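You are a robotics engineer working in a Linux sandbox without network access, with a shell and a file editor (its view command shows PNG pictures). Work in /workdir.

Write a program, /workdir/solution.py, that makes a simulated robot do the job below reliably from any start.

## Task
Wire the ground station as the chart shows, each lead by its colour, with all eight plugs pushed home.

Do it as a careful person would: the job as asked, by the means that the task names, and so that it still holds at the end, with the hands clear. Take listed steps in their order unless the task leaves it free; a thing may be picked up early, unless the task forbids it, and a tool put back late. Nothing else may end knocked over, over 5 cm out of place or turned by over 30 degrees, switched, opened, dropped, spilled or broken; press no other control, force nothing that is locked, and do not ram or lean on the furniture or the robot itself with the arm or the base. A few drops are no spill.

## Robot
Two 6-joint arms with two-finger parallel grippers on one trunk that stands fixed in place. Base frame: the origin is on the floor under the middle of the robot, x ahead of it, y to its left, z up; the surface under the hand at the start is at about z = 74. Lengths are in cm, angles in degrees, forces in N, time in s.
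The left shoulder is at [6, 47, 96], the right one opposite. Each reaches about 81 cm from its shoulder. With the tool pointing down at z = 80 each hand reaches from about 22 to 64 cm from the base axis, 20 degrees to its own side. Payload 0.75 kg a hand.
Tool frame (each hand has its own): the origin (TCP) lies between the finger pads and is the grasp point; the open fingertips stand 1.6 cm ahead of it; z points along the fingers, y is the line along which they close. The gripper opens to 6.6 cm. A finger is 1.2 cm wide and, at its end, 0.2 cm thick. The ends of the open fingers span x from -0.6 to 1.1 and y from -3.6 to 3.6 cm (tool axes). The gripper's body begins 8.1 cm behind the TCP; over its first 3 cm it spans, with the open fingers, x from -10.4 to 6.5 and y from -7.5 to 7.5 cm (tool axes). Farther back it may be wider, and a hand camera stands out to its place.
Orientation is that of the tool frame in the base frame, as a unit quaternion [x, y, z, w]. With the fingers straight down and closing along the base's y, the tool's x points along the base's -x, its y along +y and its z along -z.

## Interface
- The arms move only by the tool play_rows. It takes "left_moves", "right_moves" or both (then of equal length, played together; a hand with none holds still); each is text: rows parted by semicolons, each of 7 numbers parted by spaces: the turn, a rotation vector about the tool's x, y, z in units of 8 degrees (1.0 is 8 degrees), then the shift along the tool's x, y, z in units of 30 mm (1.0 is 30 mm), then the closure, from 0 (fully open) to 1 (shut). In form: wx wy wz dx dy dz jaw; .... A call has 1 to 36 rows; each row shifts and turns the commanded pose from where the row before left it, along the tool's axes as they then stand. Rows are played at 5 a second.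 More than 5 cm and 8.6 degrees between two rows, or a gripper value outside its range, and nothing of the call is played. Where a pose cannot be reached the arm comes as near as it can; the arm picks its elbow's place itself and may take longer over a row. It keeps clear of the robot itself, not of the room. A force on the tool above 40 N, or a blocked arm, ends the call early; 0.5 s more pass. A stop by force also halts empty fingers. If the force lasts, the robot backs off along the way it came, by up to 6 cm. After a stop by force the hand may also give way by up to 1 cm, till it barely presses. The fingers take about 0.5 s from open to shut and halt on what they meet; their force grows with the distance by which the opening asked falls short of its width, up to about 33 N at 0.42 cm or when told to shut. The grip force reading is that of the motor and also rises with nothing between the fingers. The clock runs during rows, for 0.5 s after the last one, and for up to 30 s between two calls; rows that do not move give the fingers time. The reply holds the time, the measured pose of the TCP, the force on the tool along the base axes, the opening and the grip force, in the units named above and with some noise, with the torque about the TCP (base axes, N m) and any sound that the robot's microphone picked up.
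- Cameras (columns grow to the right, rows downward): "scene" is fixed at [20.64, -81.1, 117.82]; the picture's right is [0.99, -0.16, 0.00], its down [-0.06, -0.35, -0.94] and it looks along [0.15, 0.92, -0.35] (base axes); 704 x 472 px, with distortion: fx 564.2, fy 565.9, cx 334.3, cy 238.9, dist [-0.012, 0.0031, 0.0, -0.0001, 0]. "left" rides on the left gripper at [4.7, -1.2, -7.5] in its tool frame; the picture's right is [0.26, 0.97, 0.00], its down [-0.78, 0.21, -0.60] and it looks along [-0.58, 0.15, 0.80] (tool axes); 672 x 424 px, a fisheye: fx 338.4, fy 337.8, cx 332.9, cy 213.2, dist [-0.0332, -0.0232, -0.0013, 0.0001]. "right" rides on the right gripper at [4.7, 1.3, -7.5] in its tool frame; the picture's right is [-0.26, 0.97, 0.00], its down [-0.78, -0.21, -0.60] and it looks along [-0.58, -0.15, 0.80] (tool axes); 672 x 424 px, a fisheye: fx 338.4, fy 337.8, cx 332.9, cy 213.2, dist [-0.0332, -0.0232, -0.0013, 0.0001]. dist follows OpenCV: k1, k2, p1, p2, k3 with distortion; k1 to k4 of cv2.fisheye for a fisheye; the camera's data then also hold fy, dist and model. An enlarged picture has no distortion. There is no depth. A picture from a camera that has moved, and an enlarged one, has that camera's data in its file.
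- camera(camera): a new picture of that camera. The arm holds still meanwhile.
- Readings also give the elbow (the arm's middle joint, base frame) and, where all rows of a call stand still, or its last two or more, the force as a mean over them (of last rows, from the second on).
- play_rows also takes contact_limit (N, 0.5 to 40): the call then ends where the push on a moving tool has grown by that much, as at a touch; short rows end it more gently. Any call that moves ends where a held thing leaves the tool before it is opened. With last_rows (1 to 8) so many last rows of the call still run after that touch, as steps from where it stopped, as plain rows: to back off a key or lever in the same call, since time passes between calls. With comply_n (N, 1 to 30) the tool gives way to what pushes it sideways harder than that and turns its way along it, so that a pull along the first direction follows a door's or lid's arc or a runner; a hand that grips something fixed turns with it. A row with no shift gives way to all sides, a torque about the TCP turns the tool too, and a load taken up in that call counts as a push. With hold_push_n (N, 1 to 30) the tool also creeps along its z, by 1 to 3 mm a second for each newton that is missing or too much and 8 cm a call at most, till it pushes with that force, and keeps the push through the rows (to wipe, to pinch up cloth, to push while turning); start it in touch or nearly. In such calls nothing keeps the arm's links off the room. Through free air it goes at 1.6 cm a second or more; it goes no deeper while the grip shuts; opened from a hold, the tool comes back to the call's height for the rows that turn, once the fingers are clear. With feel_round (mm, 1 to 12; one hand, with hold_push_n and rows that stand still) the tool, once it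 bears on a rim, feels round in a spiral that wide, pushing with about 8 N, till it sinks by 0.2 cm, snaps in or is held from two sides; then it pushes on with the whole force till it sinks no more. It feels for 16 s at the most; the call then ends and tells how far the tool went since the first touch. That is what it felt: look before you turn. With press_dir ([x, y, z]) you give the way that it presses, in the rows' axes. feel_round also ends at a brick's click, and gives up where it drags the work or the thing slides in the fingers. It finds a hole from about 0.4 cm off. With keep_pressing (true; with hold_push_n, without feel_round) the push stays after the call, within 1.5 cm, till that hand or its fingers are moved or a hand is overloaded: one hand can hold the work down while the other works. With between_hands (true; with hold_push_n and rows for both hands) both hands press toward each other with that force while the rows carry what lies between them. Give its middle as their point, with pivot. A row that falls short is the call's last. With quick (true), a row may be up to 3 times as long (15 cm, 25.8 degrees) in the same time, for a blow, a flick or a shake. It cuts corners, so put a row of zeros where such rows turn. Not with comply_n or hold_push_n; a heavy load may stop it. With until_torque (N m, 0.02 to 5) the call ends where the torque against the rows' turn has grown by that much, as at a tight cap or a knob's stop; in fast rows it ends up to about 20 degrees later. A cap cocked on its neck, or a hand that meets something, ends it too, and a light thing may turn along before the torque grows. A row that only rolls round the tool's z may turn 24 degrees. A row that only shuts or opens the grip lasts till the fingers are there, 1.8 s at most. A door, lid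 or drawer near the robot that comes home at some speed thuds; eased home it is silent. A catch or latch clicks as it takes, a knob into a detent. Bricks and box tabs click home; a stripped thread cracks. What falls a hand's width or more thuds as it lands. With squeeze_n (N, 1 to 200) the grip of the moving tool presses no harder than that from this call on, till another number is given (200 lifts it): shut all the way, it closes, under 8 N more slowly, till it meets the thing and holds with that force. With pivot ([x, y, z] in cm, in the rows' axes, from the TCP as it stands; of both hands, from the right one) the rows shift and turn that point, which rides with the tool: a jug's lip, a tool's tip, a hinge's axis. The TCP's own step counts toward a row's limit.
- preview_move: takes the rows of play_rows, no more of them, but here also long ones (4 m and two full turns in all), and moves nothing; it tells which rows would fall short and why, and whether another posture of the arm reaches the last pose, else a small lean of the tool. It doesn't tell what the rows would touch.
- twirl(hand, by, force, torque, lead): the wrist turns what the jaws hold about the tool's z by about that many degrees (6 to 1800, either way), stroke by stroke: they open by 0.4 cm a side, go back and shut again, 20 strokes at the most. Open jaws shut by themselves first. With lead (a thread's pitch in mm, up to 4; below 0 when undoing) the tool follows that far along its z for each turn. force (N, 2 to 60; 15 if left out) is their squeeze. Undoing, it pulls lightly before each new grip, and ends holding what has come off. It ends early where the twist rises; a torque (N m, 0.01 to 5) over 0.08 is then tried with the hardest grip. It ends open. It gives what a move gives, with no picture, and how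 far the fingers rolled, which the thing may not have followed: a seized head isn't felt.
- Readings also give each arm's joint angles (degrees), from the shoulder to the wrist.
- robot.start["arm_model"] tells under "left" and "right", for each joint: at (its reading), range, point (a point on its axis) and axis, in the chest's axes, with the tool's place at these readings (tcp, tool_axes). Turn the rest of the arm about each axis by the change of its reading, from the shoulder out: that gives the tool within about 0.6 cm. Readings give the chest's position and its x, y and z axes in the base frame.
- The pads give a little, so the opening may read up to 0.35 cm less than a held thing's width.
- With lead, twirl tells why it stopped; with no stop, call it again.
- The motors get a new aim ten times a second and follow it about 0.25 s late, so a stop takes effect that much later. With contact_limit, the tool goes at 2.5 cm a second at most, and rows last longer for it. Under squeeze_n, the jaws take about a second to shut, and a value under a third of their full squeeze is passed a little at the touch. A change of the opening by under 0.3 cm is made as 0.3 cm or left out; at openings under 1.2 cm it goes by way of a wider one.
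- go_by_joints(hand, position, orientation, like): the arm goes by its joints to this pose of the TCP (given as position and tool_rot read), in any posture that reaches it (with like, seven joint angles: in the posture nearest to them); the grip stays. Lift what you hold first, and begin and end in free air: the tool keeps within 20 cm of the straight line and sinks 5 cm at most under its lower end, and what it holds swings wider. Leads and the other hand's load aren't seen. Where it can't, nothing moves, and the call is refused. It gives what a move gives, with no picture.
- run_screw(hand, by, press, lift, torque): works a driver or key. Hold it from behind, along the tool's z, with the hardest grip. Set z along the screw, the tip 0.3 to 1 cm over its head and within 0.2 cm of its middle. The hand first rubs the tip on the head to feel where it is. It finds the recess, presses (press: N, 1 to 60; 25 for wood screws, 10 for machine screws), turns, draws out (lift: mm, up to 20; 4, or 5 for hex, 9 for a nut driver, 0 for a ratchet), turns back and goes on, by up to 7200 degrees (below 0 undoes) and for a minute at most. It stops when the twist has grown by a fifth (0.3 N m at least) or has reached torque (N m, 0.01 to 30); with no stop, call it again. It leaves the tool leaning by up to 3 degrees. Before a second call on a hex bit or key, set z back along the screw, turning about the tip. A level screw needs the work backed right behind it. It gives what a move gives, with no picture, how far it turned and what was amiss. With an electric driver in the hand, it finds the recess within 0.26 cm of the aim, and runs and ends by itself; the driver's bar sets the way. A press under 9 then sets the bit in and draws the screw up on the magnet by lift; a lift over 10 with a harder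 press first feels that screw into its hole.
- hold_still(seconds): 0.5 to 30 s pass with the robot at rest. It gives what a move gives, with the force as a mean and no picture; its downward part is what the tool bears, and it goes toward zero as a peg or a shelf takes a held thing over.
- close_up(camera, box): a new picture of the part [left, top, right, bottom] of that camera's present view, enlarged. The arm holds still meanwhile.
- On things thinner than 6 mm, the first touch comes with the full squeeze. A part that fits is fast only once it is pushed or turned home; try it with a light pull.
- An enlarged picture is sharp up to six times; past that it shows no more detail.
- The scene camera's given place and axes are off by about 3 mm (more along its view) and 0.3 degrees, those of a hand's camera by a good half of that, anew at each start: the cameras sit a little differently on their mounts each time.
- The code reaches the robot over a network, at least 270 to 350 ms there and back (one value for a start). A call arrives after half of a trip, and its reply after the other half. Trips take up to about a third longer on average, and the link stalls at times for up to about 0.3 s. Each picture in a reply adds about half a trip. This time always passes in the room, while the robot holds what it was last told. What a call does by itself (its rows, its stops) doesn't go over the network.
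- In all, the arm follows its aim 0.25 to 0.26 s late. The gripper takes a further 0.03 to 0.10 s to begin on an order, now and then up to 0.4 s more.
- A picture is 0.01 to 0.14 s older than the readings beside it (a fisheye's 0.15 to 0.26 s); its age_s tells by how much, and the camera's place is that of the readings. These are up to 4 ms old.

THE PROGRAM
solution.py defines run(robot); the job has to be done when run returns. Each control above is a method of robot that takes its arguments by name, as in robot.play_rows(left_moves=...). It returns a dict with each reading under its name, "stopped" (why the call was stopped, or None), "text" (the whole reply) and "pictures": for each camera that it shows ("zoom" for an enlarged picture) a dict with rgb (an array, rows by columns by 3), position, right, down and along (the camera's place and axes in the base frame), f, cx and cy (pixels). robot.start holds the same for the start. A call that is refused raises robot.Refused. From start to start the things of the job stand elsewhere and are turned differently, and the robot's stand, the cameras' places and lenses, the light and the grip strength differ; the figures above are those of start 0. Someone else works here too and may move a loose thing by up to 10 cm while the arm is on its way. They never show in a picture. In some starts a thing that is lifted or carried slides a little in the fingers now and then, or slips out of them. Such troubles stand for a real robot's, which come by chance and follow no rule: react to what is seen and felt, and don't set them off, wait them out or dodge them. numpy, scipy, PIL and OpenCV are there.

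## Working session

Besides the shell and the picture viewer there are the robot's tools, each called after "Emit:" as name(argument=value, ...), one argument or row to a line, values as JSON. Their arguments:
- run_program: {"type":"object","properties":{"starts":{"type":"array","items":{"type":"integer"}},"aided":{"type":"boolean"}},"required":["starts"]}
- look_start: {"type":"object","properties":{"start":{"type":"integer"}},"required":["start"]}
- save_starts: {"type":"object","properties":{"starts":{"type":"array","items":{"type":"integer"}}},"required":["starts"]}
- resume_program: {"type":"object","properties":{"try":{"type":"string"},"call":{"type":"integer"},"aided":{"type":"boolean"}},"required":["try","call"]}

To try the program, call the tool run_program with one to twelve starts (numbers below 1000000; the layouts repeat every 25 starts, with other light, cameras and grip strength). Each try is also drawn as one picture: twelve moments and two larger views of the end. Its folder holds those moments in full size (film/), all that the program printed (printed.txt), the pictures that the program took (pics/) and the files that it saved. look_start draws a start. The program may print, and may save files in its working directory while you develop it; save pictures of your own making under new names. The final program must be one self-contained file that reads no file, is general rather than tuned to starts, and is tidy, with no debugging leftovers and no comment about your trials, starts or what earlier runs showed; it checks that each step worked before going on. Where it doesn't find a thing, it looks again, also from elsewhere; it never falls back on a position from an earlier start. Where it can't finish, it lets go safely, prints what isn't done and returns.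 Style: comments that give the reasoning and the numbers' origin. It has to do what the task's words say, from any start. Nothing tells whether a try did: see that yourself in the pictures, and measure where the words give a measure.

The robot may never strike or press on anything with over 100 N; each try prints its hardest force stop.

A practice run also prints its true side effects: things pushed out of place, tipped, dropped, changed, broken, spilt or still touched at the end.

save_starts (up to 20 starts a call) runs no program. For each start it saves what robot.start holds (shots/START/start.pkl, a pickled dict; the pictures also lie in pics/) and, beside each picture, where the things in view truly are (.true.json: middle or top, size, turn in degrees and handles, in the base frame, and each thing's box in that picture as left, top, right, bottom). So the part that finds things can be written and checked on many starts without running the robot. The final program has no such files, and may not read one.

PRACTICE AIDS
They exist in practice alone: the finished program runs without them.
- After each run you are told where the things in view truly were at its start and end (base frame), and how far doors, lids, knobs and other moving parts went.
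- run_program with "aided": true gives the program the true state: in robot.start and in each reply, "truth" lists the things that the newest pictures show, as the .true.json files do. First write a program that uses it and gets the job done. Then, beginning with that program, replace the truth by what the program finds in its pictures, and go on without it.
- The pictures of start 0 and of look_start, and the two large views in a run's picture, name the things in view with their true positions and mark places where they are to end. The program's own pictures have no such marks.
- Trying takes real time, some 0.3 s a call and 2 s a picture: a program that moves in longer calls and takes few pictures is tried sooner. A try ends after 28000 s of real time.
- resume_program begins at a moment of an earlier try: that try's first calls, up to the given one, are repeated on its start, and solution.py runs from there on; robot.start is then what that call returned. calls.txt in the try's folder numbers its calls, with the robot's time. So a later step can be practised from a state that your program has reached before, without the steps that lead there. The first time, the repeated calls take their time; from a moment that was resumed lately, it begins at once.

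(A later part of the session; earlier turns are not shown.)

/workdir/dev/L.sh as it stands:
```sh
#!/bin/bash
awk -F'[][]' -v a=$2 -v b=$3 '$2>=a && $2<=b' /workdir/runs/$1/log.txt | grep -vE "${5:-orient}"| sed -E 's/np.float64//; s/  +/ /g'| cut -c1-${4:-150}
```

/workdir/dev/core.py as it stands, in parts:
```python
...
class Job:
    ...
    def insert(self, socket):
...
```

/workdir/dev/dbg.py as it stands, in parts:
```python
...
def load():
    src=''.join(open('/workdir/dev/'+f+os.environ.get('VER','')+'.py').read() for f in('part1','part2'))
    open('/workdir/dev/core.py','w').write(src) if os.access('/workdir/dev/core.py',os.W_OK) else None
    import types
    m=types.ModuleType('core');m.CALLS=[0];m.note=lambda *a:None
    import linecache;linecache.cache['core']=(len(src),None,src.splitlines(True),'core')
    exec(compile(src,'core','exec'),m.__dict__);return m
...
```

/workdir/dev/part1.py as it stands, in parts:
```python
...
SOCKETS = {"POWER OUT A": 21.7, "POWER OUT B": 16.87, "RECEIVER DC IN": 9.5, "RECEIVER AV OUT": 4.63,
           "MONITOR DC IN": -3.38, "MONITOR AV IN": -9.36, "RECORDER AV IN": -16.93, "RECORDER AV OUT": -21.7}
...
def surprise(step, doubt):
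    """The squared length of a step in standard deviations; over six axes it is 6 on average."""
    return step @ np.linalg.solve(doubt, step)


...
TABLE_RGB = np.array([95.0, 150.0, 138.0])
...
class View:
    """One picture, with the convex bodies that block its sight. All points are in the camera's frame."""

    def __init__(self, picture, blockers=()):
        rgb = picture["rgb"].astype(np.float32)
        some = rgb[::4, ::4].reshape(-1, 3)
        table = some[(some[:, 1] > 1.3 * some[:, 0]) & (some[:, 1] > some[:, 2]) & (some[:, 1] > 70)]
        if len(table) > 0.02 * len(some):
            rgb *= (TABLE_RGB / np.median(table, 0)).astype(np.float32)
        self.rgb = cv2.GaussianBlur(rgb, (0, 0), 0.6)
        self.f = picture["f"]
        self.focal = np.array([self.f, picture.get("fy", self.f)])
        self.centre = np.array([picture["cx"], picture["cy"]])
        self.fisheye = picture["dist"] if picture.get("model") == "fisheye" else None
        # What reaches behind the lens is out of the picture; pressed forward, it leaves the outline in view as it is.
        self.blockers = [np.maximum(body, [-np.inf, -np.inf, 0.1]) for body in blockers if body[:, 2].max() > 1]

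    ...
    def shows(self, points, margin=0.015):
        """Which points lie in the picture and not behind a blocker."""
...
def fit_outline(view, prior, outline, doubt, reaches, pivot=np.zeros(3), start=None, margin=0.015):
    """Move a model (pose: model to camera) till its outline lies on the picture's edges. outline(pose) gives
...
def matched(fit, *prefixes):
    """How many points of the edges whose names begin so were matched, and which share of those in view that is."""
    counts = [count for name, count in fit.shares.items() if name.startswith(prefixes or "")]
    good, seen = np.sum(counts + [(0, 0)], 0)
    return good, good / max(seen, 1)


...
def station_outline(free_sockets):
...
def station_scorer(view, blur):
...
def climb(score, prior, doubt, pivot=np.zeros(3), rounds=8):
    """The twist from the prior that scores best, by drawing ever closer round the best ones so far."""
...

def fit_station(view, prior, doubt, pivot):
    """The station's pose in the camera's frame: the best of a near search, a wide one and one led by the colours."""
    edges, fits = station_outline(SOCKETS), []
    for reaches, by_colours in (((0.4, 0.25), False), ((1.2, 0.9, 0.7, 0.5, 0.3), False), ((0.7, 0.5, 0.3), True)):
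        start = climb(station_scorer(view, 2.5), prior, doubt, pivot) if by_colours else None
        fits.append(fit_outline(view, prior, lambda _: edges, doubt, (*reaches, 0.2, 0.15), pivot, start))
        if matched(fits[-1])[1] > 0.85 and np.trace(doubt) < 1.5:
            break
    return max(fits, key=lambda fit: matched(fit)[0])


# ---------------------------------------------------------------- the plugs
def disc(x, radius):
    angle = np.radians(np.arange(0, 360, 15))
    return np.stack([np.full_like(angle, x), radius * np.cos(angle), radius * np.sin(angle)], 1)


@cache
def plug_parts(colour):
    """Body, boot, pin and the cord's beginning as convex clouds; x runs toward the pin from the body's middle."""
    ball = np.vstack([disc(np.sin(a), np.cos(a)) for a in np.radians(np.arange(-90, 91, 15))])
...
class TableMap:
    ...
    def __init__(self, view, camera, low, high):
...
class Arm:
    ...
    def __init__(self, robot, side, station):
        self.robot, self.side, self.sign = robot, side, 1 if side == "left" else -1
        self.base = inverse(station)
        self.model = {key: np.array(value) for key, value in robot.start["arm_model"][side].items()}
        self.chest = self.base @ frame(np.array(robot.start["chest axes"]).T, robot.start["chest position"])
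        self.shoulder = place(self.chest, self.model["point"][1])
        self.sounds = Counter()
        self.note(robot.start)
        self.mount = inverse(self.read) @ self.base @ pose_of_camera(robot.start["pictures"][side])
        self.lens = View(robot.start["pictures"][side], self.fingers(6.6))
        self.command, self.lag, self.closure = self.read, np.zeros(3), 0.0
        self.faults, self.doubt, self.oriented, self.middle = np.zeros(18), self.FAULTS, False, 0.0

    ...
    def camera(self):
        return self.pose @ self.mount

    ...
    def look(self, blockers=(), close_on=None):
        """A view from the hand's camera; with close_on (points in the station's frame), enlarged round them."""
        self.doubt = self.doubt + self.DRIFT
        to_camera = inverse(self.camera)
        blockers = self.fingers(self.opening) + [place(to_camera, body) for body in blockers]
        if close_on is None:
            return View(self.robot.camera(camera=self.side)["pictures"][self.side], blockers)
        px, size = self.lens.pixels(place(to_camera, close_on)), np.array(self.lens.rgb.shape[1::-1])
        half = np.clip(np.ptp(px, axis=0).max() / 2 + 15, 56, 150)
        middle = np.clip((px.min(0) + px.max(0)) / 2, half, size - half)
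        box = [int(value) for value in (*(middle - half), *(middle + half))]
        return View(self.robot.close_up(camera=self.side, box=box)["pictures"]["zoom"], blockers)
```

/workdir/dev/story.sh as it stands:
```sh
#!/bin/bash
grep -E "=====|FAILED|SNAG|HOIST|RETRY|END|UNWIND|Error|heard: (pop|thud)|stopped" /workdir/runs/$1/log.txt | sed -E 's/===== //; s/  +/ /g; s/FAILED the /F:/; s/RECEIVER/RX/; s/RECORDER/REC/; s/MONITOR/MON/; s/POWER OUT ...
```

```bash
cd /workdir; for s in 102 104 110 116 118 123; do echo "== $s"; dev/story.sh 024_start$s; done; grep -h END runs/024_*/log.txt | tr '\n' ' '; cat runs/024_*/printed.txt | head
```

```text
== 102
[3] white [ -7.2 -19.6] R15 REC AV OUT;[35] yellow [-9.6 -9.1] R25 REC AV IN;[72] white [ -7. -12.5] R25 MON AV IN;[103] black [-5.4 16.1] L25 [-15. 9.];[120] red [-10.4 2.5] L25 P B;[152] yellow [-10.8 -2. ] R25 RX AV OUT;[184] red P B L25 [-11. 21.];[195] pop;[204] black [-5.2 22.6] L35 MON DC IN;[238] red [-6.8 9.2] L25 RX DC IN;[242] SNAG MON DC IN 0.38 0.73;[250] F:drag;[252] red [-7.1 15.2] L35 RX DC IN;[286] red [-10.2 17.5] L15 P B;[315] black [-16. 3.8] L25 P A;[317] F:moved;[317] black [-19.3 5.5] L15 P A;[375] END 8;
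== 104
[3] black [-3. 19.3] L35 [-15. 6.];[20] red [-8. 8.5] L25 P B;[53] black [-13.8 5.5] L25 [-11. 21.];[67] red [-9.7 1.8] L25 RX DC IN;[98] yellow [-13.3 -10. ] R35 RX AV OUT;[132] white [ -6.6 -17.9] R25 MON AV IN;[164] white [ -9.4 -24.4] R25 REC AV OUT;[201] yellow [-9.1 -3.9] R15 REC AV IN;[232] black [-10.4 20.4] L35 MON DC IN;[267] black [-7.4 23.5] L25 P A;[279] F:plug sits badly in the fingers;[287] black [-7.4 23.8] L15 P A;[349] END 8;
== 110
[3] black [-5. 17.5] L25 [-17. 4.5];[20] red [-3.6 9.1] L25 P B;[22] F:moved;[22] red [-4.3 7.2] L35 P B;[42] RETRY;[66] red [-6.6 2.9] L25 RX DC IN;[95] white [ -7.1 -23.2] R15 REC AV OUT;[127] yellow [-10.3 -10.4] R25 RX AV OUT;[160] white [ -9.4 -16.3] R15 MON AV IN;[190] yellow [-10.7 -2.3] R25 REC AV IN;[222] black [-7. 24.2] L25 P A;[255] black [-15.2 5. ] L25 MON DC IN;[275] RETRY;[290] snap | STOP force;[326] black P A L25 POWER OUT A;[337] pop;[387] END 8;
== 116
[3] black [-3.2 16.5] L35 [-15. 6.];[27] red [-10.9 7.2] L25 P B;[59] black [-11.3 12.3] L25 [-17. 4.5];[73] red [-11.7 2.5] L25 [-13. 22.5];[87] yellow [-11.1 -10.9] R25 RX AV OUT;[120] white [-11.8 -16.7] R15 MON AV IN;[152] white [-11. -23.5] R25 REC AV OUT;[182] yellow [-11.3 -3.3] R15 REC AV IN;[217] black [-13.1 12.3] R25 MON DC IN;[249] red [-11. 14.1] L0 [-11. 7.5];[264] red [-10.4 10.7] L15 RX DC IN;[276] F:drag;[278] red [-15.3 10.5] R25 RX DC IN;[292] F:drag;[294] red [-10.7 9.1] L25 RX DC IN;[307] F:drag;[309] red [-15.9 10.3] R35 RX DC IN;[322] F:drag;[324] black [-11.9 14.3] L25 [-15. 21.];[329] SNAG P B 0.0 0.78;[337] thud;[337] F:drag;[339] red [-11.8 11.9] L35 RX DC IN;[371] black [-13.5 19.4] L25 P A;[425] END 8;
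== 118
[5] black [-14.3 16. ] L25 P A;[20] F:socket is not where it should be;[28] black [-12.7 17. ] L35 P A;[40] F:socket is not where it should be;[48] white [ -6.5 -19.2] R15 REC AV OUT;[69] RETRY;[92] black [-15.6 9.5] R25 [-21. 6.];[106] red [-8.9 9. ] R25 P B;[137] red [-4.9 3.1] R25 RX DC IN;[167] yellow [-6.6 -8.6] R25 [-11. -4.5];[181] white [ -4.6 -12.5] R25 MON AV IN;[212] yellow [-11. -4.7] R15 REC AV IN;[247] yellow [-6.9 -2.3] R25 RX AV OUT;[278] black [-15.8 21.3] L15 P A;[311] black [-18.3 7.7] R15 MON DC IN;[340] STOP force;[341] RETRY;[392] END 8;
== 123
[3] red [-4.8 13. ] L25 P B;[37] red [-6.5 6. ] L25 RX DC IN;[67] yellow [-13.5 -10.1] R35 RX AV OUT;[101] white [ -8.8 -17.9] R25 MON AV IN;[134] white [-11.1 -24.4] R25 REC AV OUT;[173] yellow [-10.2 -2.9] R15 REC AV IN;[206] black [-9.7 20.6] L25 P A;[241] black [-9. 28.2] L15 [-19. 4.5];[255] black [-18.5 7.4] L35 MON DC IN;[291] F:plug does not go in;[298] UNWIND;[301] black [-9.8 3. ] R15 MON DC IN;[358] END 8;
[375] END 8 [349] END 8 [323] END 8 [307] END 8 [387] END 8 [302] END 8 [314] END 8 [425] END 8 [323] END 8 [392] END 8 [327] END 8 [358] END 8 
```

View /workdir/runs/024_start110/film.png

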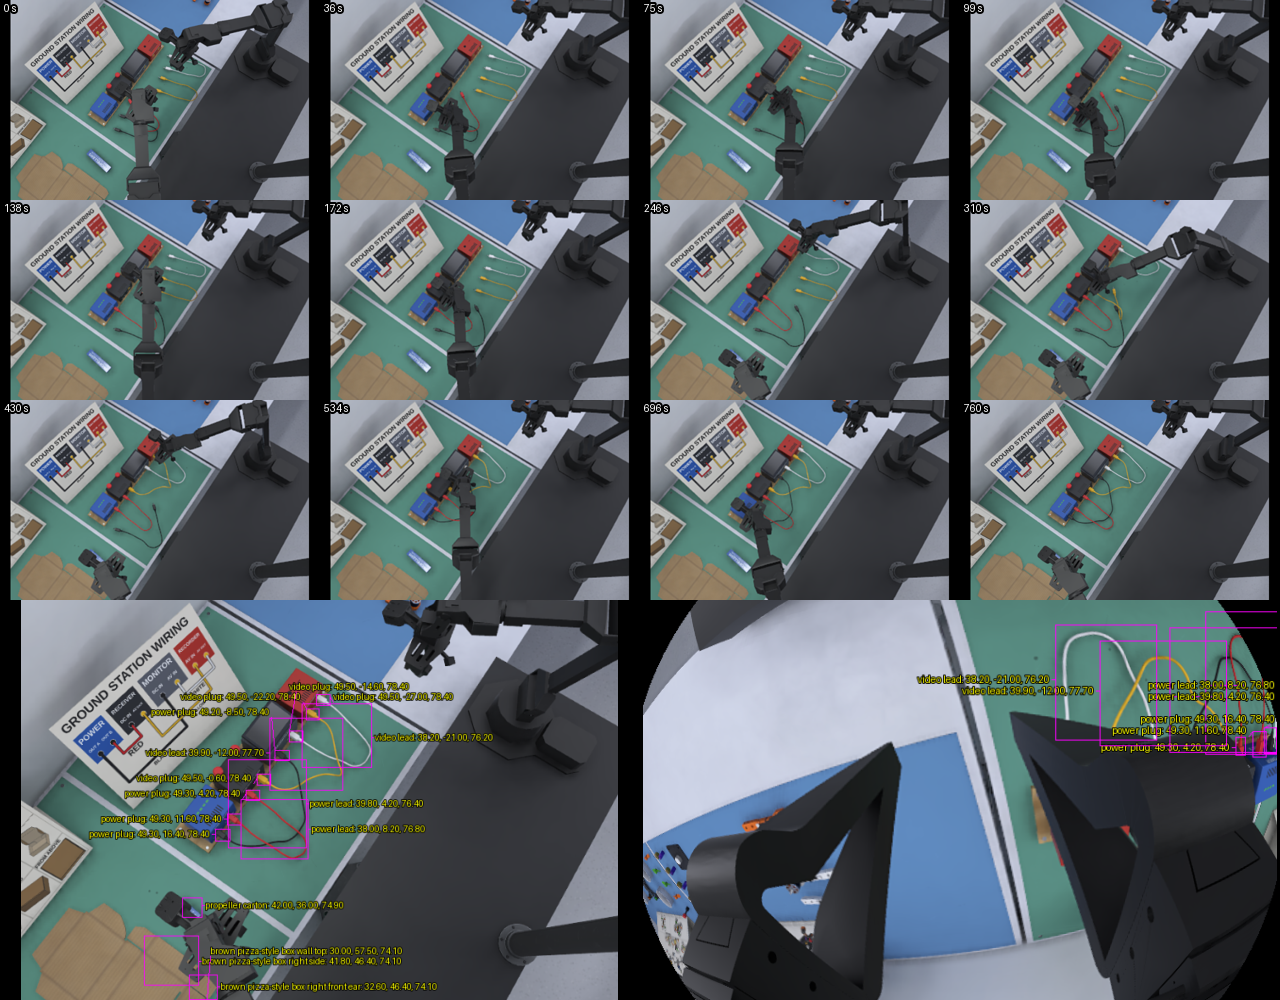

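```bash
cd /workdir; dev/L.sh 024_start123 255 300 170 "orient|creep"
```

```text
[255] loose black(-18,7,-87:0.81)
[255] order 33.2 black 7 ('MONITOR DC IN', (13.1)) [1.] [0]
[255] relay 37.2
[255] ===== black [-18.5 7.4] left 35 MONITOR DC IN
[257] loose black(-19,8,-87:1.02)
[259] plug [(44, 106), (2, 12), (0, 6)] [-0.07 0.11 -0.13 0.28 0.35 1.04]
[260] down [-3.9 4.9 4.7] [ 0.06 -0.03 0.17]
[261] width 1.29
[265] plug [(56, 113), (0, 4)] [ 0.6 -0. 0.04 0.25 1.98 1.52]
[265] mouth ok [(19, 19), (30, 31)] [ 0.01 0.04 0. 0.04 -0.01 0.08]
[267] plug [(43, 113), (2, 2)] [-0.05 -0.02 0.24 0.1 2.56 -0.25]
[267] plug [(43, 113), (2, 2)] [-0.07 -0.02 0.25 0.16 2.79 -0.23]
[267] mouth ok [(13, 13)] [-0.03 -0.02 0. -0.01 -0.01 -0.03]
[267] AGAIN [ 0.08 2.57 -0.37]
[269] plug [(48, 114)] [-0.02 0.02 -0.29 0.28 2.9 0.94]
[269] plug [(49, 114)] [-0.05 0.02 -0.32 0.21 6.04 1.17]
[269] mouth ok [(16, 16), (23, 25)] [ 0.01 0.02 0. 0.02 -0.01 0.07]
[269] AGAIN [0.3 3.03 0.7 ]
[271] plug [(48, 114)] [-0.04 -0. 0.01 0.19 0.93 0.24]
[271] plug [(70, 121)] [-0.42 -0.05 0.7 0.07 12.41 0.37]
[271] mouth BAD [(2, 2)] [-0.01 -0. -0.02 0.01 0.03 -0.03]
[271] AGAIN [ 0.23 12.22 0.62]
[273] plug [(70, 121)] [ 0.04 -0. -0.1 -0.13 0.73 0.15]
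[273] mouth BAD [(4, 4)] [-0.03 -0.03 -0.02 0. 0.05 -0.11]
[281] AGAIN [-0.1 0.76 -0.15]
[283] plug [(71, 121)] [-0.05 0. 0.01 -0.05 0.11 -0. ]
[283] mouth BAD [(4, 4)] [-0.02 -0.02 0. -0.01 0.01 -0.05]
[291] AGAIN [ 0.13 -0.01 0.35]
[291] FAILED the plug does not go in
[298] UNWIND
```

```bash
cd /workdir; dev/L.sh 024_start118 0 48 200 "creep"
```

```text
[0] station [ 55.12 -15.42 74.11] -0.2 (np.int64(265), (0.9464285714285714)) (np.int64(192), np.float64(0.9696969696969697))
[3] orient 0.75 [117. 0.98 56. 0.93] [ 1. -0.55 0.42 -3.06 1.12 0.74] 4.0 sd [0.19 0.33 0.13 0.75 0.46 0.41]
[3] loose white(-5,-20,-6:0.93) white(-5,-12,-6:0.77) yellow(-7,-9,0:0.89) yellow(-5,-2,0:0.93) red(-5,3,30:0.98) red(-9,9,30:0.98)
[5] orient 0.75 [157. 0.98 55. 1. ] [ 0.01 0.13 0.16 -0.51 -0.28 -0.57] 3.1 sd [0.14 0.23 0.13 0.35 0.34 0.29]
[5] loose white(-5,-20,-6:0.69) white(-5,-12,-6:0.69) yellow(-7,-9,0:0.69) yellow(-5,-2,0:0.69) red(-5,3,27:1.17) black(-16,9,-15:0.94) red(-9,9,27:1.16) black(-14,16,-12:0.91)
[5] order 35.8 black 16 ('POWER OUT A', (0.7)) [0. 0. 0. 0. 0. 0. 0. 0.] [0. 0. 0. 0. 0. 0. 0. 0.]
[5] ===== black [-14.3 16. ] left 25 POWER OUT A
[8] orient 0.75 [110. 0.92 54. 0.98] [ 1.7 0.33 0.18 2.26 -3.61 0.19] 4.2 sd [0.28 0.45 0.29 0.55 0.67 0.62]
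[10] orient 0.75 [ 6. 0.09 23. 1. ] [-0.36 -0.02 -0.11 -0.28 0.24 -0.55] 1.3 sd [0.2 0.23 0.22 0.44 0.62 0.68]
[10] orient 0.6 [ 7. 0.11 23. 1. ] [-0.38 -0.16 -0.11 -0.29 0.25 -0.02] 0.4 sd [0.36 0.31 0.33 0.57 0.8 0.91]
[10] orient BAD
[10] loose white(-5,-20,-6:0.69) white(-5,-12,-6:0.69) yellow(-7,-9,0:0.69) yellow(-5,-2,0:0.69) red(-5,3,27:0.69) black(-17,8,-21:0.73) red(-9,9,27:0.69) black(-15,15,-15:0.98)
[12] plug [(68, 106), (16, 18), (5, 16)] [-0.19 -0.01 -0.11 0.49 -0.21 0.05]
[13] down [-6.7 12. 4.9] [ 0.58 -0.31 -0.1 ]
[14] width 1.29
[17] orient 0.75 [ 1. 0.02 36. 0.95] [-0.67 -0.29 -0.42 -0.13 0.1 -0.77] 3.0 sd [0.17 0.16 0.17 0.49 0.63 0.56]
[17] orient 0.6 [ 4. 0.07 35. 0.92] [-0.81 0.02 -0.23 0.03 0.61 -0.43] 1.6 sd [0.25 0.09 0.22 0.65 0.84 0.74]
[17] orient BAD
[18] plug [(63, 107), (17, 17), (0, 8)] [-0.07 0.15 -0.03 0.22 -2.07 0.28]
[18] mouth BAD [(5, 36), (0, 40)] [-0.13 -0.17 -0.09 -0.06 0. -0.14]
[20] plug [(68, 107), (17, 17), (0, 8)] [-0.05 -0.01 0.04 0.09 0.44 -0.05]
[20] mouth BAD [(5, 29), (0, 35)] [-0.05 -0.07 -0.03 -0.01 0.01 -0.03]
[20] FAILED the socket is not where it should be
[28] orient 0.75 [80. 1. 46. 1.] [-0.08 -0.43 -0.2 0.06 -0.1 0.34] 0.4 sd [0.36 0.4 0.24 0.68 0.62 0.56]
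[28] loose white(-6,-19,-9:0.75) white(-5,-12,-6:0.69) yellow(-7,-9,0:0.69) yellow(-5,-2,0:0.69) red(-5,3,27:0.69) red(-9,9,27:0.69) black(-16,9,-42:0.95) black(-13,17,-27:0.91)
[28] order 42.0 black 17 ('POWER OUT A', (3.2)) [0. 0. 0. 0. 0. 0. 0. 0.] [0. 0. 0. 0. 0. 0. 0. 0.]
[28] ===== black [-12.7 17. ] left 35 POWER OUT A
[30] orient 0.75 [ 5. 0.12 22. 0.96] [-0.49 -0.13 -0.02 -0.39 0.51 -0.81] 0.7 sd [0.33 0.26 0.22 0.46 0.6 0.6 ]
[30] orient 0.6 [ 5. 0.12 22. 0.96] [-0.45 -0.23 -0.09 -0.37 0.37 -0.55] 0.4 sd [0.45 0.35 0.36 0.54 0.87 0.88]
[30] orient BAD
[30] loose white(-6,-19,-9:0.69) white(-5,-12,-6:0.69) yellow(-7,-9,0:0.69) yellow(-5,-2,0:0.69) red(-5,3,27:0.69) black(-17,8,-48:0.91) red(-9,9,27:0.69) black(-14,16,-30:1.00)
[32] plug [(64, 106), (12, 14), (3, 7)] [-0.04 0.06 -0.03 3.4 -0.38 1.67]
[33] down [-6.3 8.4 4.9] [ 0.03 -0.02 0.05]
[34] width 1.29
[37] orient 0.75 [ 0. 0. 37. 0.86] [-0.7 -0.22 -0.04 -0.4 0.33 -1.15] 1.6 sd [0.22 0.56 0.16 0.5 0.68 0.6 ]
[37] orient 0.6 [ 1. 0.17 37. 0.92] [-0.89 -1.17 0.05 -0.73 0.03 -1.49] 2.0 sd [0.25 0.17 0.19 0.61 0.81 0.78]
[37] orient BAD
[38] plug [(88, 107), (11, 11)] [-0.17 0. 0.13 -0.2 0.13 -0.05]
[38] mouth BAD [(0, 16), (5, 31)] [-0.15 -0.11 -0.09 -0.03 0.11 -0.27]
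[40] plug [(89, 107), (11, 11)] [ 0.01 -0. -0.01 -0.09 -0.05 -0.06]
[40] mouth BAD [(2, 20), (0, 27)] [ 0.06 -0.04 0.07 -0.05 -0.11 0.11]
[40] FAILED the socket is not where it should be
[48] orient 0.75 [80. 1. 46. 1.] [ 0.02 -0.09 0.02 0.01 0.02 0.2 ] 0.0 sd [0.36 0.37 0.23 0.64 0.62 0.54]
[48] loose white(-6,-19,-9:0.69) white(-5,-12,-6:0.69) yellow(-7,-9,0:0.69) yellow(-5,-2,0:0.69) red(-5,3,27:0.69) red(-9,9,27:0.69) black(-16,10,-33:0.93) black(-16,22,0:0.85)
[48] order 39.2 white -19 ('RECORDER AV OUT', (0.5)) [0. 0. 0. 0. 0. 0. 0. 0.] [0. 0. 0. 0. 0. 0. 0. 0.]
[48] ===== white [ -6.5 -19.2] right 15 RECORDER AV OUT
```

```bash
cd /workdir; python dev/pick.py 024_start118 8,10,17,18,28,30 640 2; cat dev/pick.py
```

```text
import sys,glob,os,cv2,numpy as np
d=glob.glob('/workdir/runs/'+sys.argv[1])[0];ns=[int(a) for a in sys.argv[2].split(',')];w=int(sys.argv[3]) if sys.argv[3:] else 500;cols=int(sys.argv[4]) if sys.argv[4:] else 3
have=sorted(int(os.path.basename(f)[:-4]) for f in glob.glob(d+'/ov/*.jpg'))
ims=[]
for n in ns:
    n=max([h for h in have if h<=n]);i=cv2.imread(f'{d}/ov/{n:03d}.jpg');h=int(w*0.66);s=min(w/i.shape[1],h/i.shape[0]);i=cv2.resize(i,None,fx=s,fy=s,interpolation=cv2.INTER_AREA)
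    o=np.zeros((h,w,3),np.uint8);o[:i.shape[0],:i.shape[1]]=i[:h,:w];cv2.putText(o,str(n),(4,18),0,0.6,(255,255,255),2);ims.append(o)
while len(ims)%cols:ims.append(0*ims[0])
if os.path.exists('/workdir/pics/a.png'):os.remove('/workdir/pics/a.png')
cv2.imwrite('/workdir/pics/a.png',np.vstack([np.hstack(ims[k:k+cols]) for k in range(0,len(ims),cols)]))
```

View /workdir/pics/a.png

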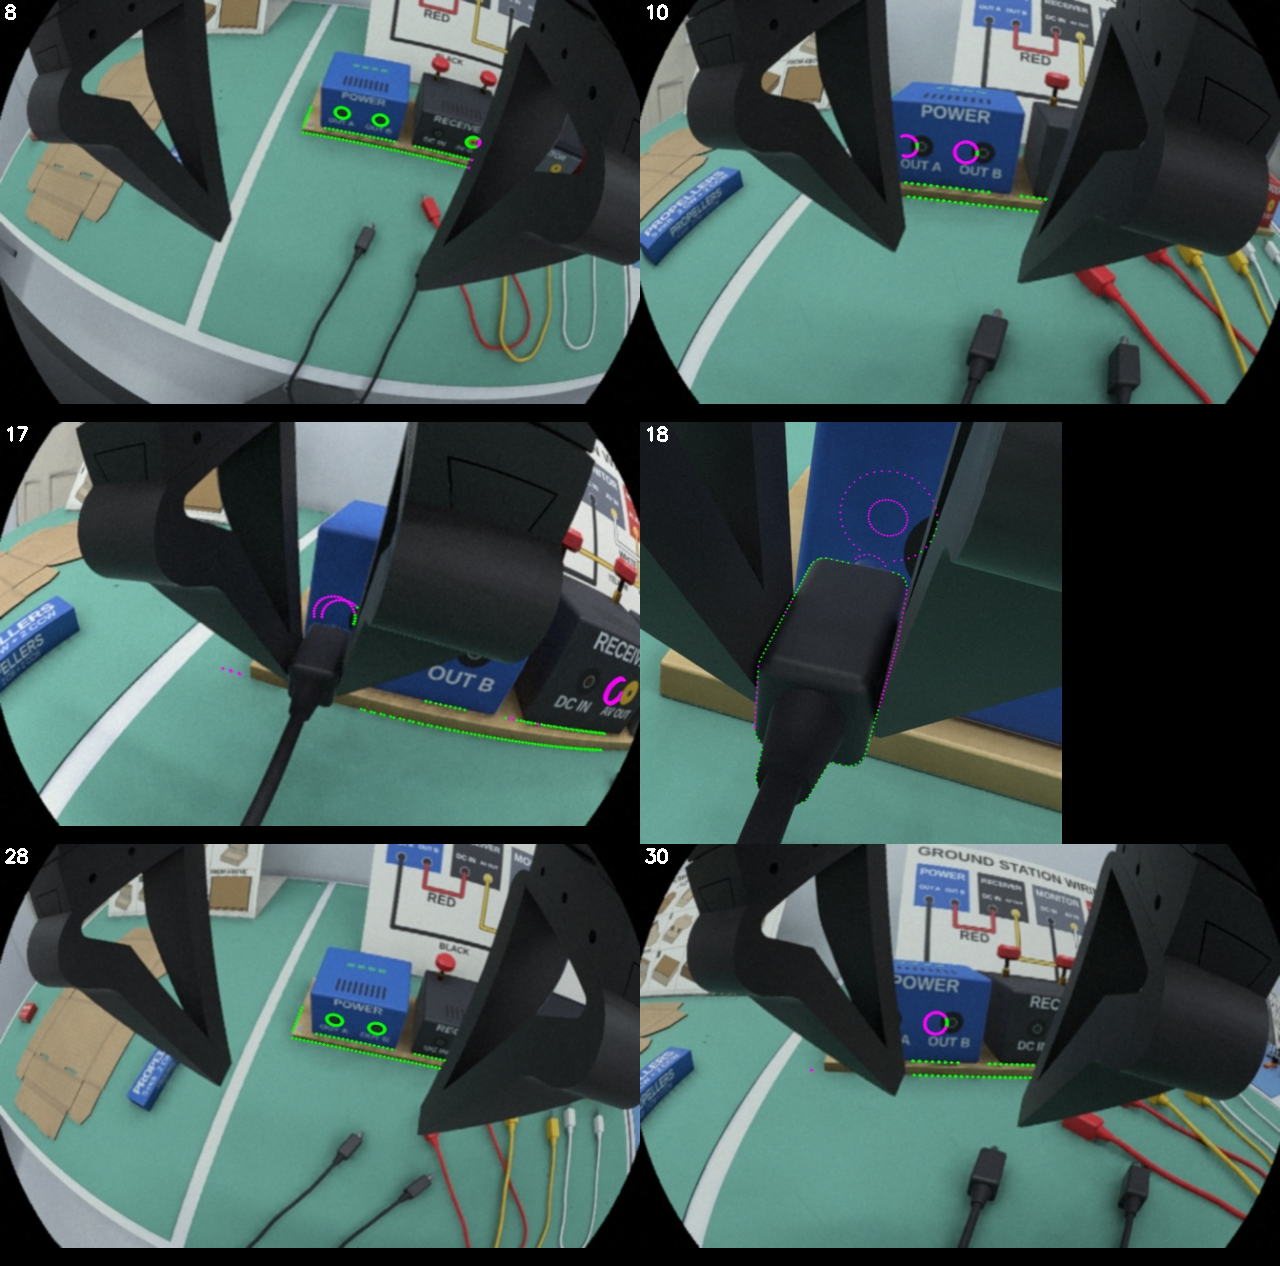

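```bash
cd /workdir; python - <<'E'
p='dev/part1.py'; s=open(p).read()
old=s[s.index('def fit_station('):s.index('# ---------------------------------------------------------------- the plugs')]
new='''def fit_station(view, prior, doubt, pivot):
    """The station's pose in the camera's frame: the best of ever wider searches."""
    def searches():
        yield None, (0.4, 0.25)
        yield None, (1.2, 0.9, 0.7, 0.5, 0.3)
        yield climb(station_scorer(view, 2.5), prior, doubt, pivot), (0.7, 0.5, 0.3)
        # The long edges tell nothing of a shift along the board, and a ring is found only from within its radius.
        for aside in (-1.0, 1.0, -2.0, 2.0):
            yield aside * doubt[1] / doubt[1, 1], (0.7, 0.5, 0.3)

    edges, fits = station_outline(SOCKETS), []
    for start, reaches in searches():
        fits.append(fit_outline(view, prior, lambda _: edges, doubt, (*reaches, 0.2, 0.15), pivot, start))
        best = max(fits, key=lambda fit: matched(fit)[0] - surprise(fit.step, doubt) / 2)
        if matched(best)[1] > 0.85 and (np.trace(doubt) < 1.5 or len(fits) >= 3):
            break
    return best


'''
s=s.replace(old,new); open(p,'w').write(s)
E
cat > dev/t_or.py <<'E'
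import sys,os,glob,pickle,re,numpy as np,cv2,time
sys.path.insert(0,'/workdir/dev');import dbg
m=dbg.load();m.SHOW=lambda*a:0
tot=0
for d in sorted(glob.glob('/workdir/runs/'+sys.argv[1])):
    L=open(d+'/log.txt').read()
    for n in re.findall(r'\[(\d+)\] orient BAD',L):
        r=pickle.load(open(f'{d}/raw/{int(n):03d}.pkl','rb'));p=dict(r['pic']);p['rgb']=cv2.imdecode(p['rgb'],1)
        v=m.View(p);v.blockers=r['blockers']
        fs=[f for f in r['fits'] if f['caller']=='fit_station'];ds=[fs[0]['doubt'],fs[-1]['doubt']]
        res=[]
        for doubt,share in zip(ds,(0.75,0.6)):
            fit=m.fit_station(v,fs[0]['prior'],doubt,r['pose'][:3,3]);ri,b=m.matched(fit,'ring'),m.matched(fit,'board');su=m.surprise(fit.step,doubt)
            if ri[0]>=12 and ri[1]>share and b[0]>=12 and su<25:
                print(d[-12:],n,'now good',share,np.round([*ri,*b],2),fit.step,round(su,1));break
        tot+=1
print(tot,'bad before')
E
python dev/t_or.py '02[24]_*' 2>&1 | tail -40; python dev/pick.py 024_start123 259,265,267,269,271,273 420 3
```

```text
/022_start57 190 now good 0.6 [12.    1.   32.    0.91] [ 0.03 -0.04  0.04 -0.02  0.    0.07] 0.0
/022_start64 317 now good 0.6 [12.    1.   56.    0.97] [-0.04 -0.08 -0.02  0.01  0.06  0.17] 0.2
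/022_start71 329 now good 0.6 [13.    0.93 50.    1.  ] [ 0.01 -0.   -0.09 -0.22 -0.15 -0.19] 0.3
024_start105 303 now good 0.6 [13.    1.   68.    0.97] [-0.09  0.08  0.08  0.1  -0.14 -0.13] 0.2
024_start118 10 now good 0.75 [80.  1. 22.  1.] [-0.95 -1.26  0.15 -0.78  0.03 -0.72] 10.8
024_start118 30 now good 0.75 [40.    1.   21.    0.95] [-1.18 -0.83  0.21 -0.95  0.2  -2.06] 6.1
024_start119 267 now good 0.6 [12.   0.8 51.   1. ] [ 0.03 -0.01 -0.13 -0.21 -0.31 -0.14] 0.5
024_start119 324 now good 0.6 [12.    0.86 49.    1.  ] [ 0.01 -0.03 -0.04 -0.21 -0.17 -0.26] 0.3
165 bad before
```

View /workdir/pics/a.png

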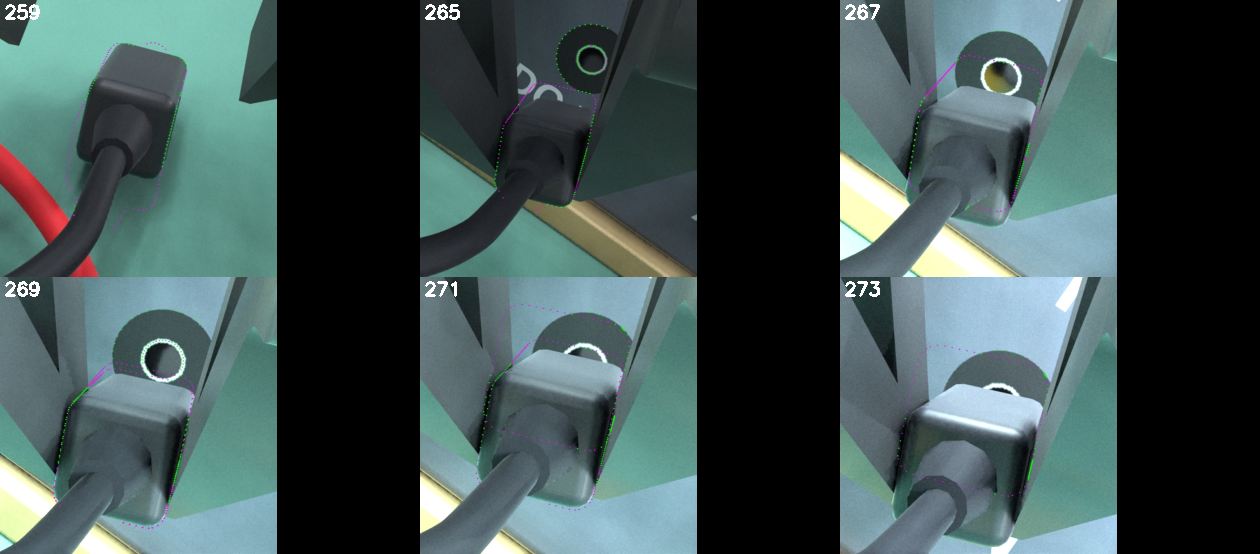

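```bash
cd /workdir; cat > dev/t_gain.py <<'E'
import sys,os,glob,pickle,re,numpy as np,cv2
T=np.array([95.,150,138]);rows=[]
for d in sorted(glob.glob('/workdir/runs/'+sys.argv[1])):
    last={};whole={'left':[],'right':[]}
    for f in sorted(glob.glob(d+'/raw/*.pkl')):
        r=pickle.load(open(f,'rb'));p=r['pic'];rgb=cv2.imdecode(p['rgb'],1).astype(np.float32)
        some=rgb[::4,::4].reshape(-1,3);t=some[(some[:,1]>1.3*some[:,0])&(some[:,1]>some[:,2])&(some[:,1]>70)]
        g=T/np.median(t,0) if len(t)>0.02*len(some) else None
        if p.get('model')=='fisheye':
            if g is not None:last[r['side']]=g;whole[r['side']].append(g[1])
        else:
            rows.append((d[-12:],f[-7:-4],None if g is None else g[1]/last[r['side']][1],len(t)/len(some),last[r['side']][1],[x['caller'] for x in r['fits']][:1]))
    print(d[-12:],{k:np.round(np.percentile(v,[0,10,50,90,100]),2).tolist() for k,v in whole.items()})
for c in('plug aim_at','plug sight','plug check'):
    x=[r for r in rows if r[5]==[c]];v=np.array([r[2] for r in x if r[2]])
    print(c,len(x),'none',len(x)-len(v),np.round(np.percentile(v,[0,1,10,50,90,95,99,100]),2))
print([(r[0][-3:],r[1],round(r[2],2),round(r[3],2)) for r in rows if r[2] and r[2]>1.3][:60])
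E
python dev/t_gain.py '024_*'
```

```text
024_start102 {'left': [0.73, 0.75, 0.8, 0.87, 0.99], 'right': [0.94, 1.01, 1.09, 1.16, 1.18]}
024_start104 {'left': [0.72, 0.73, 0.8, 0.89, 0.91], 'right': [0.84, 0.86, 0.91, 1.02, 1.09]}
024_start105 {'left': [0.87, 0.88, 0.92, 0.96, 1.02], 'right': [0.97, 1.02, 1.11, 1.21, 1.32]}
024_start106 {'left': [0.87, 0.91, 0.99, 1.18, 1.29], 'right': [1.15, 1.18, 1.28, 1.41, 1.53]}
024_start110 {'left': [0.87, 0.9, 0.95, 1.11, 1.29], 'right': [1.01, 1.04, 1.25, 1.35, 1.38]}
024_start112 {'left': [0.79, 0.82, 0.91, 1.05, 1.12], 'right': [0.77, 0.8, 0.91, 0.99, 1.04]}
024_start115 {'left': [0.9, 0.94, 1.04, 1.1, 1.16], 'right': [1.01, 1.04, 1.15, 1.25, 1.39]}
024_start116 {'left': [0.77, 0.77, 0.82, 0.87, 0.94], 'right': [0.86, 0.91, 1.04, 1.19, 1.26]}
024_start117 {'left': [0.77, 0.79, 0.86, 0.94, 0.99], 'right': [0.91, 0.96, 1.0, 1.09, 1.13]}
024_start118 {'left': [0.84, 0.89, 0.93, 1.06, 1.15], 'right': [1.03, 1.06, 1.19, 1.33, 1.4]}
024_start119 {'left': [0.85, 0.86, 0.93, 1.0, 1.1], 'right': [0.89, 0.91, 1.0, 1.09, 1.11]}
024_start123 {'left': [0.87, 0.95, 0.99, 1.05, 1.18], 'right': [1.15, 1.19, 1.28, 1.36, 1.42]}
plug aim_at 131 none 0 [0.77 0.82 0.88 1.06 1.23 1.28 1.35 1.42]
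plug sight 223 none 2 [0.62 0.63 0.72 0.87 1.07 1.14 1.76 2.07]
plug check 190 none 0 [0.72 0.73 0.83 1.06 1.25 1.3  1.41 1.44]
[('102', '007', np.float64(1.31), 0.67), ('102', '298', np.float64(2.07), 0.17), ('102', '349', np.float64(1.4), 0.26), ('104', '201', np.float64(1.36), 0.27), ('104', '245', np.float64(1.6), 0.22), ('104', '247', np.float64(1.77), 0.15), ('110', '361', np.float64(1.33), 0.22), ('112', '279', np.float64(1.44), 0.19), ('112', '300', np.float64(1.35), 0.25), ('115', '010', np.float64(1.42), 0.66), ('116', '032', np.float64(1.35), 0.65), ('116', '182', np.float64(1.33), 0.25), ('116', '351', np.float64(2.05), 0.17), ('117', '024', np.float64(1.34), 0.67), ('117', '314', np.float64(1.35), 0.19), ('118', '012', np.float64(1.3), 0.74), ('119', '175', np.float64(1.3), 0.32), ('119', '318', np.float64(1.42), 0.29), ('119', '322', np.float64(1.33), 0.17), ('123', '010', np.float64(1.32), 0.69), ('123', '267', np.float64(1.61), 0.13), ('123', '269', np.float64(1.44), 0.15), ('123', '271', np.float64(1.46), 0.13), ('123', '273', np.float64(1.72), 0.09), ('123', '283', np.float64(1.67), 0.11)]
```

```bash
cd /workdir; python - <<'E'
p='dev/part1.py'; s=open(p).read()
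s=s.replace('''    def __init__(self, picture, blockers=()):
        rgb = picture["rgb"].astype(np.float32)
        some = rgb[::4, ::4].reshape(-1, 3)
        table = some[(some[:, 1] > 1.3 * some[:, 0]) & (some[:, 1] > some[:, 2]) & (some[:, 1] > 70)]
        if len(table) > 0.02 * len(some):
            rgb *= (TABLE_RGB / np.median(table, 0)).astype(np.float32)
        self.rgb = cv2.GaussianBlur(rgb, (0, 0), 0.6)
''','''    def __init__(self, picture, blockers=(), gain=None):
        some = picture["rgb"][::4, ::4].reshape(-1, 3).astype(float)
        # In an enlarged picture the only green may be the table's dark reflection in a finger. The gain of the
        # last whole picture tells that from the table itself, and stands in where no table shows.
        darkest, self.gain = (70, np.ones(3)) if gain is None else (0.7 * TABLE_RGB[1] / gain[1], gain)
        table = some[(some[:, 1] > 1.3 * some[:, 0]) & (some[:, 1] > some[:, 2]) & (some[:, 1] > darkest)]
        if len(table) > 0.02 * len(some):
            self.gain = TABLE_RGB / np.median(table, 0)
        self.rgb = cv2.GaussianBlur((picture["rgb"] * self.gain).astype(np.float32), (0, 0), 0.6)
''')
s=s.replace('''            return View(self.robot.camera(camera=self.side)["pictures"][self.side], blockers)
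''','''            view = View(self.robot.camera(camera=self.side)["pictures"][self.side], blockers)
            self.gain = view.gain
            return view
''')
s=s.replace('''box=box)["pictures"]["zoom"], blockers)''','''box=box)["pictures"]["zoom"], blockers, self.gain)''')
s=s.replace('''        self.command, self.lag, self.closure = self.read, np.zeros(3), 0.0
''','''        self.command, self.lag, self.closure, self.gain = self.read, np.zeros(3), 0.0, self.lens.gain
''')
open(p,'w').write(s)
E
dev/L.sh 024_start116 245 345 170 "orient|creep"
```

```text
[247] plug [(91, 104), (17, 17), (1, 18)] [ 0.02 0.04 -0.01 -0.37 0.43 0.39]
[247] gap MONITOR DC IN -0.02 0.89
[249] loose red(-11,14,123:0.95) black(-7,22,51:0.90)
[249] order 44.9 red 14 None [1. 0.4] [0. 0.6]
[249] relay 49.8
[249] ===== red [-11. 14.1] left 0 [-11. 7.5]
[252] loose red(-11,14,114:1.19) black(-8,22,51:1.17)
[254] plug [(67, 105), (0, 21), (3, 30)] [-0.12 -0.03 0.02 -2.26 0.98 0.61]
[255] down [-6.4 7. 2.9] [-0.29 0.02 -0.11]
[256] width 1.29
[264] loose red(-10,11,54:0.99) black(-9,20,69:0.76)
[264] order 23.3 red 11 ('RECEIVER DC IN', (2.4)) [0. 1.] [0. 1.]
[264] ===== red [-10.4 10.7] left 15 RECEIVER DC IN
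[266] loose red(-10,11,54:1.19) black(-9,20,72:1.14)
[268] plug [(21, 103), (19, 20), (3, 18)] [ 0.08 -0.02 0.03 -3.28 0.25 -3.23]
[269] down [-0.9 -1.6 5.5] [ 0.08 -0.07 0.23]
[270] width 1.68
[270] DRAG [-15. 6.]
[276] FAILED the plug had to be drawn clear first
[278] loose red(-15,11,84:0.98) black(-9,20,72:0.69)
[278] order 42.7 red 11 ('RECEIVER DC IN', (3.8)) [0.9 1. ] [0. 1.]
[278] ===== red [-15.3 10.5] right 25 RECEIVER DC IN
[281] loose red(-15,10,84:1.17) black(-10,20,69:1.04)
[283] plug [(23, 104), (16, 16), (1, 15)] [0.03 0.09 0.01 4.08 0.91 1.28]
[284] down [ -8.3 -13.9 6.8] [ 0.04 -0.19 -0.07]
[285] width 1.83
[285] DRAG [-11. 9.]
[292] FAILED the plug had to be drawn clear first
[294] loose red(-11,9,27:0.99) black(-10,20,69:0.69)
[294] order 22.9 red 9 ('RECEIVER DC IN', (2.0)) [0. 1.] [0. 1.]
[294] ===== red [-10.7 9.1] left 25 RECEIVER DC IN
[297] loose red(-11,9,27:1.19) black(-10,20,69:0.69)
[299] plug [(46, 103), (17, 17), (4, 14)] [ 0.01 0. 0.1 -6.52 0.57 -1.12]
[300] down [-1.9 1.7 1.9] [-0.14 -0.26 -0.18]
[301] width 1.79
[301] DRAG [-17. 9.]
[307] FAILED the plug had to be drawn clear first
[309] loose red(-16,10,60:0.92) black(-10,20,69:0.69)
[309] order 45.3 red 10 ('RECEIVER DC IN', (7.4)) [0.8 1. ] [0. 1.]
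[309] ===== red [-15.9 10.3] right 35 RECEIVER DC IN
[312] loose red(-16,10,60:1.14) black(-10,20,69:0.69)
[314] plug [(50, 107), (9, 9), (2, 4)] [ 0.15 0.08 -0.2 -4.17 3.92 0.86]
[315] down [-5.4 -7.6 4.6] [0.06 0.06 0.04]
[316] width 1.68
[316] DRAG [-11. 9.]
[322] FAILED the plug had to be drawn clear first
[324] loose red(-12,12,27:0.87) black(-12,14,63:0.74)
[324] order 47.8 red 12 ('RECEIVER DC IN', (5.0)) [0.1 1. ] [0. 2.]
[324] relay 42.2
[324] ===== black [-11.9 14.3] left 25 [-15. 21.]
[327] loose red(-12,12,30:1.06) black(-12,15,63:1.16)
[329] plug [(65, 104), (5, 16), (0, 13)] [ 0.14 -0. -0.15 -1.51 1.58 1.97]
[329] SNAG POWER OUT B 0.0 0.78
[330] down [ 0.8 -0.7 3.1] [-0.06 -0.24 -0.45]
[331] width 1.29
[331] DRAG [-11. 21.]
[337] TEXT heard: thud
[337] FAILED the plug had to be drawn clear first
[339] loose red(-12,12,27:1.18) black(-13,20,60:0.83)
[339] order 29.2 red 12 ('RECEIVER DC IN', (5.0)) [0.2 1. ] [0. 1.]
[339] ===== red [-11.8 11.9] left 35 RECEIVER DC IN
[341] loose red(-12,12,30:1.18) black(-13,19,60:0.99)
[343] plug [(61, 105), (12, 12), (3, 3)] [ -0.13 -0.1 0.27 -13.4 1.09 -1.4 ]
[344] down [-4. 6.7 3.8] [ 0.11 -0.09 0.1 ]
[345] width 1.29
```

```bash
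cd /workdir; python dev/pick.py 024_start116 249,253,264,268,280,282,298,313,329 420 3
```

```text
(no output)
```

View /workdir/pics/a.png

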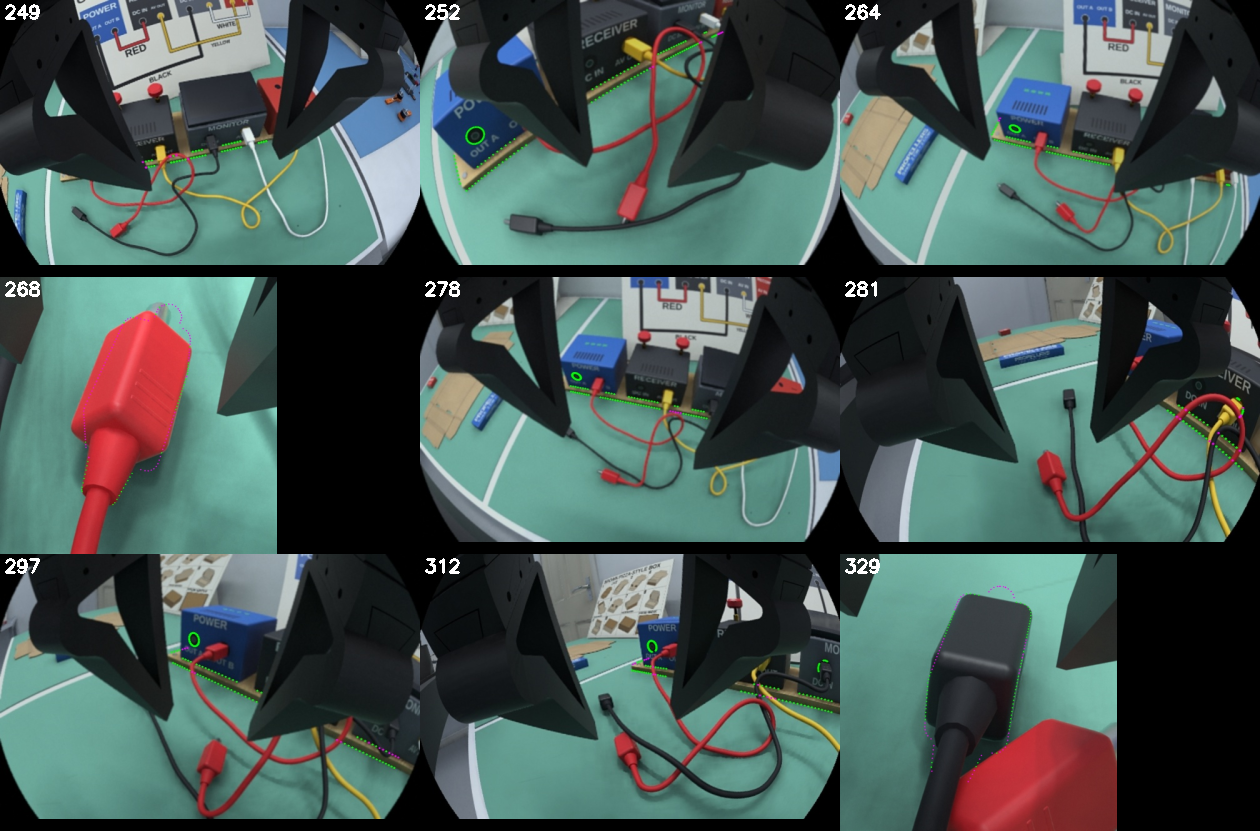

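```bash
cd /workdir; for d in runs/018_* runs/020_* runs/022_* runs/024_*; do awk -v d=$d '/width/{ if ($3>1.5 || $3<1.1) printf "%s%s:%s ", substr(d,6), $1, $3 }' $d/log.txt; done; echo; cat runs/018_*/log.txt runs/020_*/log.txt runs/022_*/log.txt runs/024_*/log.txt | grep -c width; cat runs/020_*/log.txt runs/022_*/log.txt runs/024_*/log.txt | grep FAILED | sed -E 's/^\[[0-9]+\] //; s/row [0-9]+//; s/\(.*//' | sort | uniq -c | sort -rn
```

```text
018_start29[280]:1.82 018_start37[246]:0.0 020_start25[337]:0.0 020_start25[464]:0.0 020_start25[473]:0.0 020_start25[482]:0.0 020_start25[491]:0.0 020_start25[500]:0.0 020_start25[584]:0.24 020_start25[594]:4.16 020_start25[674]:0.0 020_start25[683]:0.0 020_start25[692]:0.0 020_start25[701]:0.0 020_start25[801]:1.8 020_start25[815]:1.8 020_start25[829]:1.76 020_start26[316]:0.0 020_start26[419]:0.0 020_start26[464]:0.0 020_start26[474]:0.0 020_start26[484]:0.0 020_start26[493]:0.0 020_start26[682]:0.0 020_start26[691]:0.0 020_start26[700]:0.0 020_start26[710]:0.0 020_start26[720]:0.0 020_start45[284]:0.0 020_start45[629]:0.0 020_start45[667]:1.82 020_start46[385]:0.0 020_start46[407]:0.0 020_start46[514]:0.0 020_start46[580]:0.0 022_start49[261]:0.0 022_start50[258]:1.65 022_start50[283]:0.0 022_start51[236]:1.8 024_start116[270]:1.68 024_start116[285]:1.83 024_start116[301]:1.79 024_start116[316]:1.68 
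615
     61 FAILED the plug is not where it was seen
     25 FAILED the plug had to be drawn clear first
     21 FAILED the fingers missed the plug
     14 FAILED a seated plug leaves the fingers no room
     10 FAILED stopped in  
      9 FAILED the socket is empty
      7 FAILED the socket is not where it should be
      6 FAILED the plug sits badly in the fingers
      2 FAILED the plug does not go in
      2 FAILED a cord stays over the plug
      1 FAILED the plug has left the fingers
```

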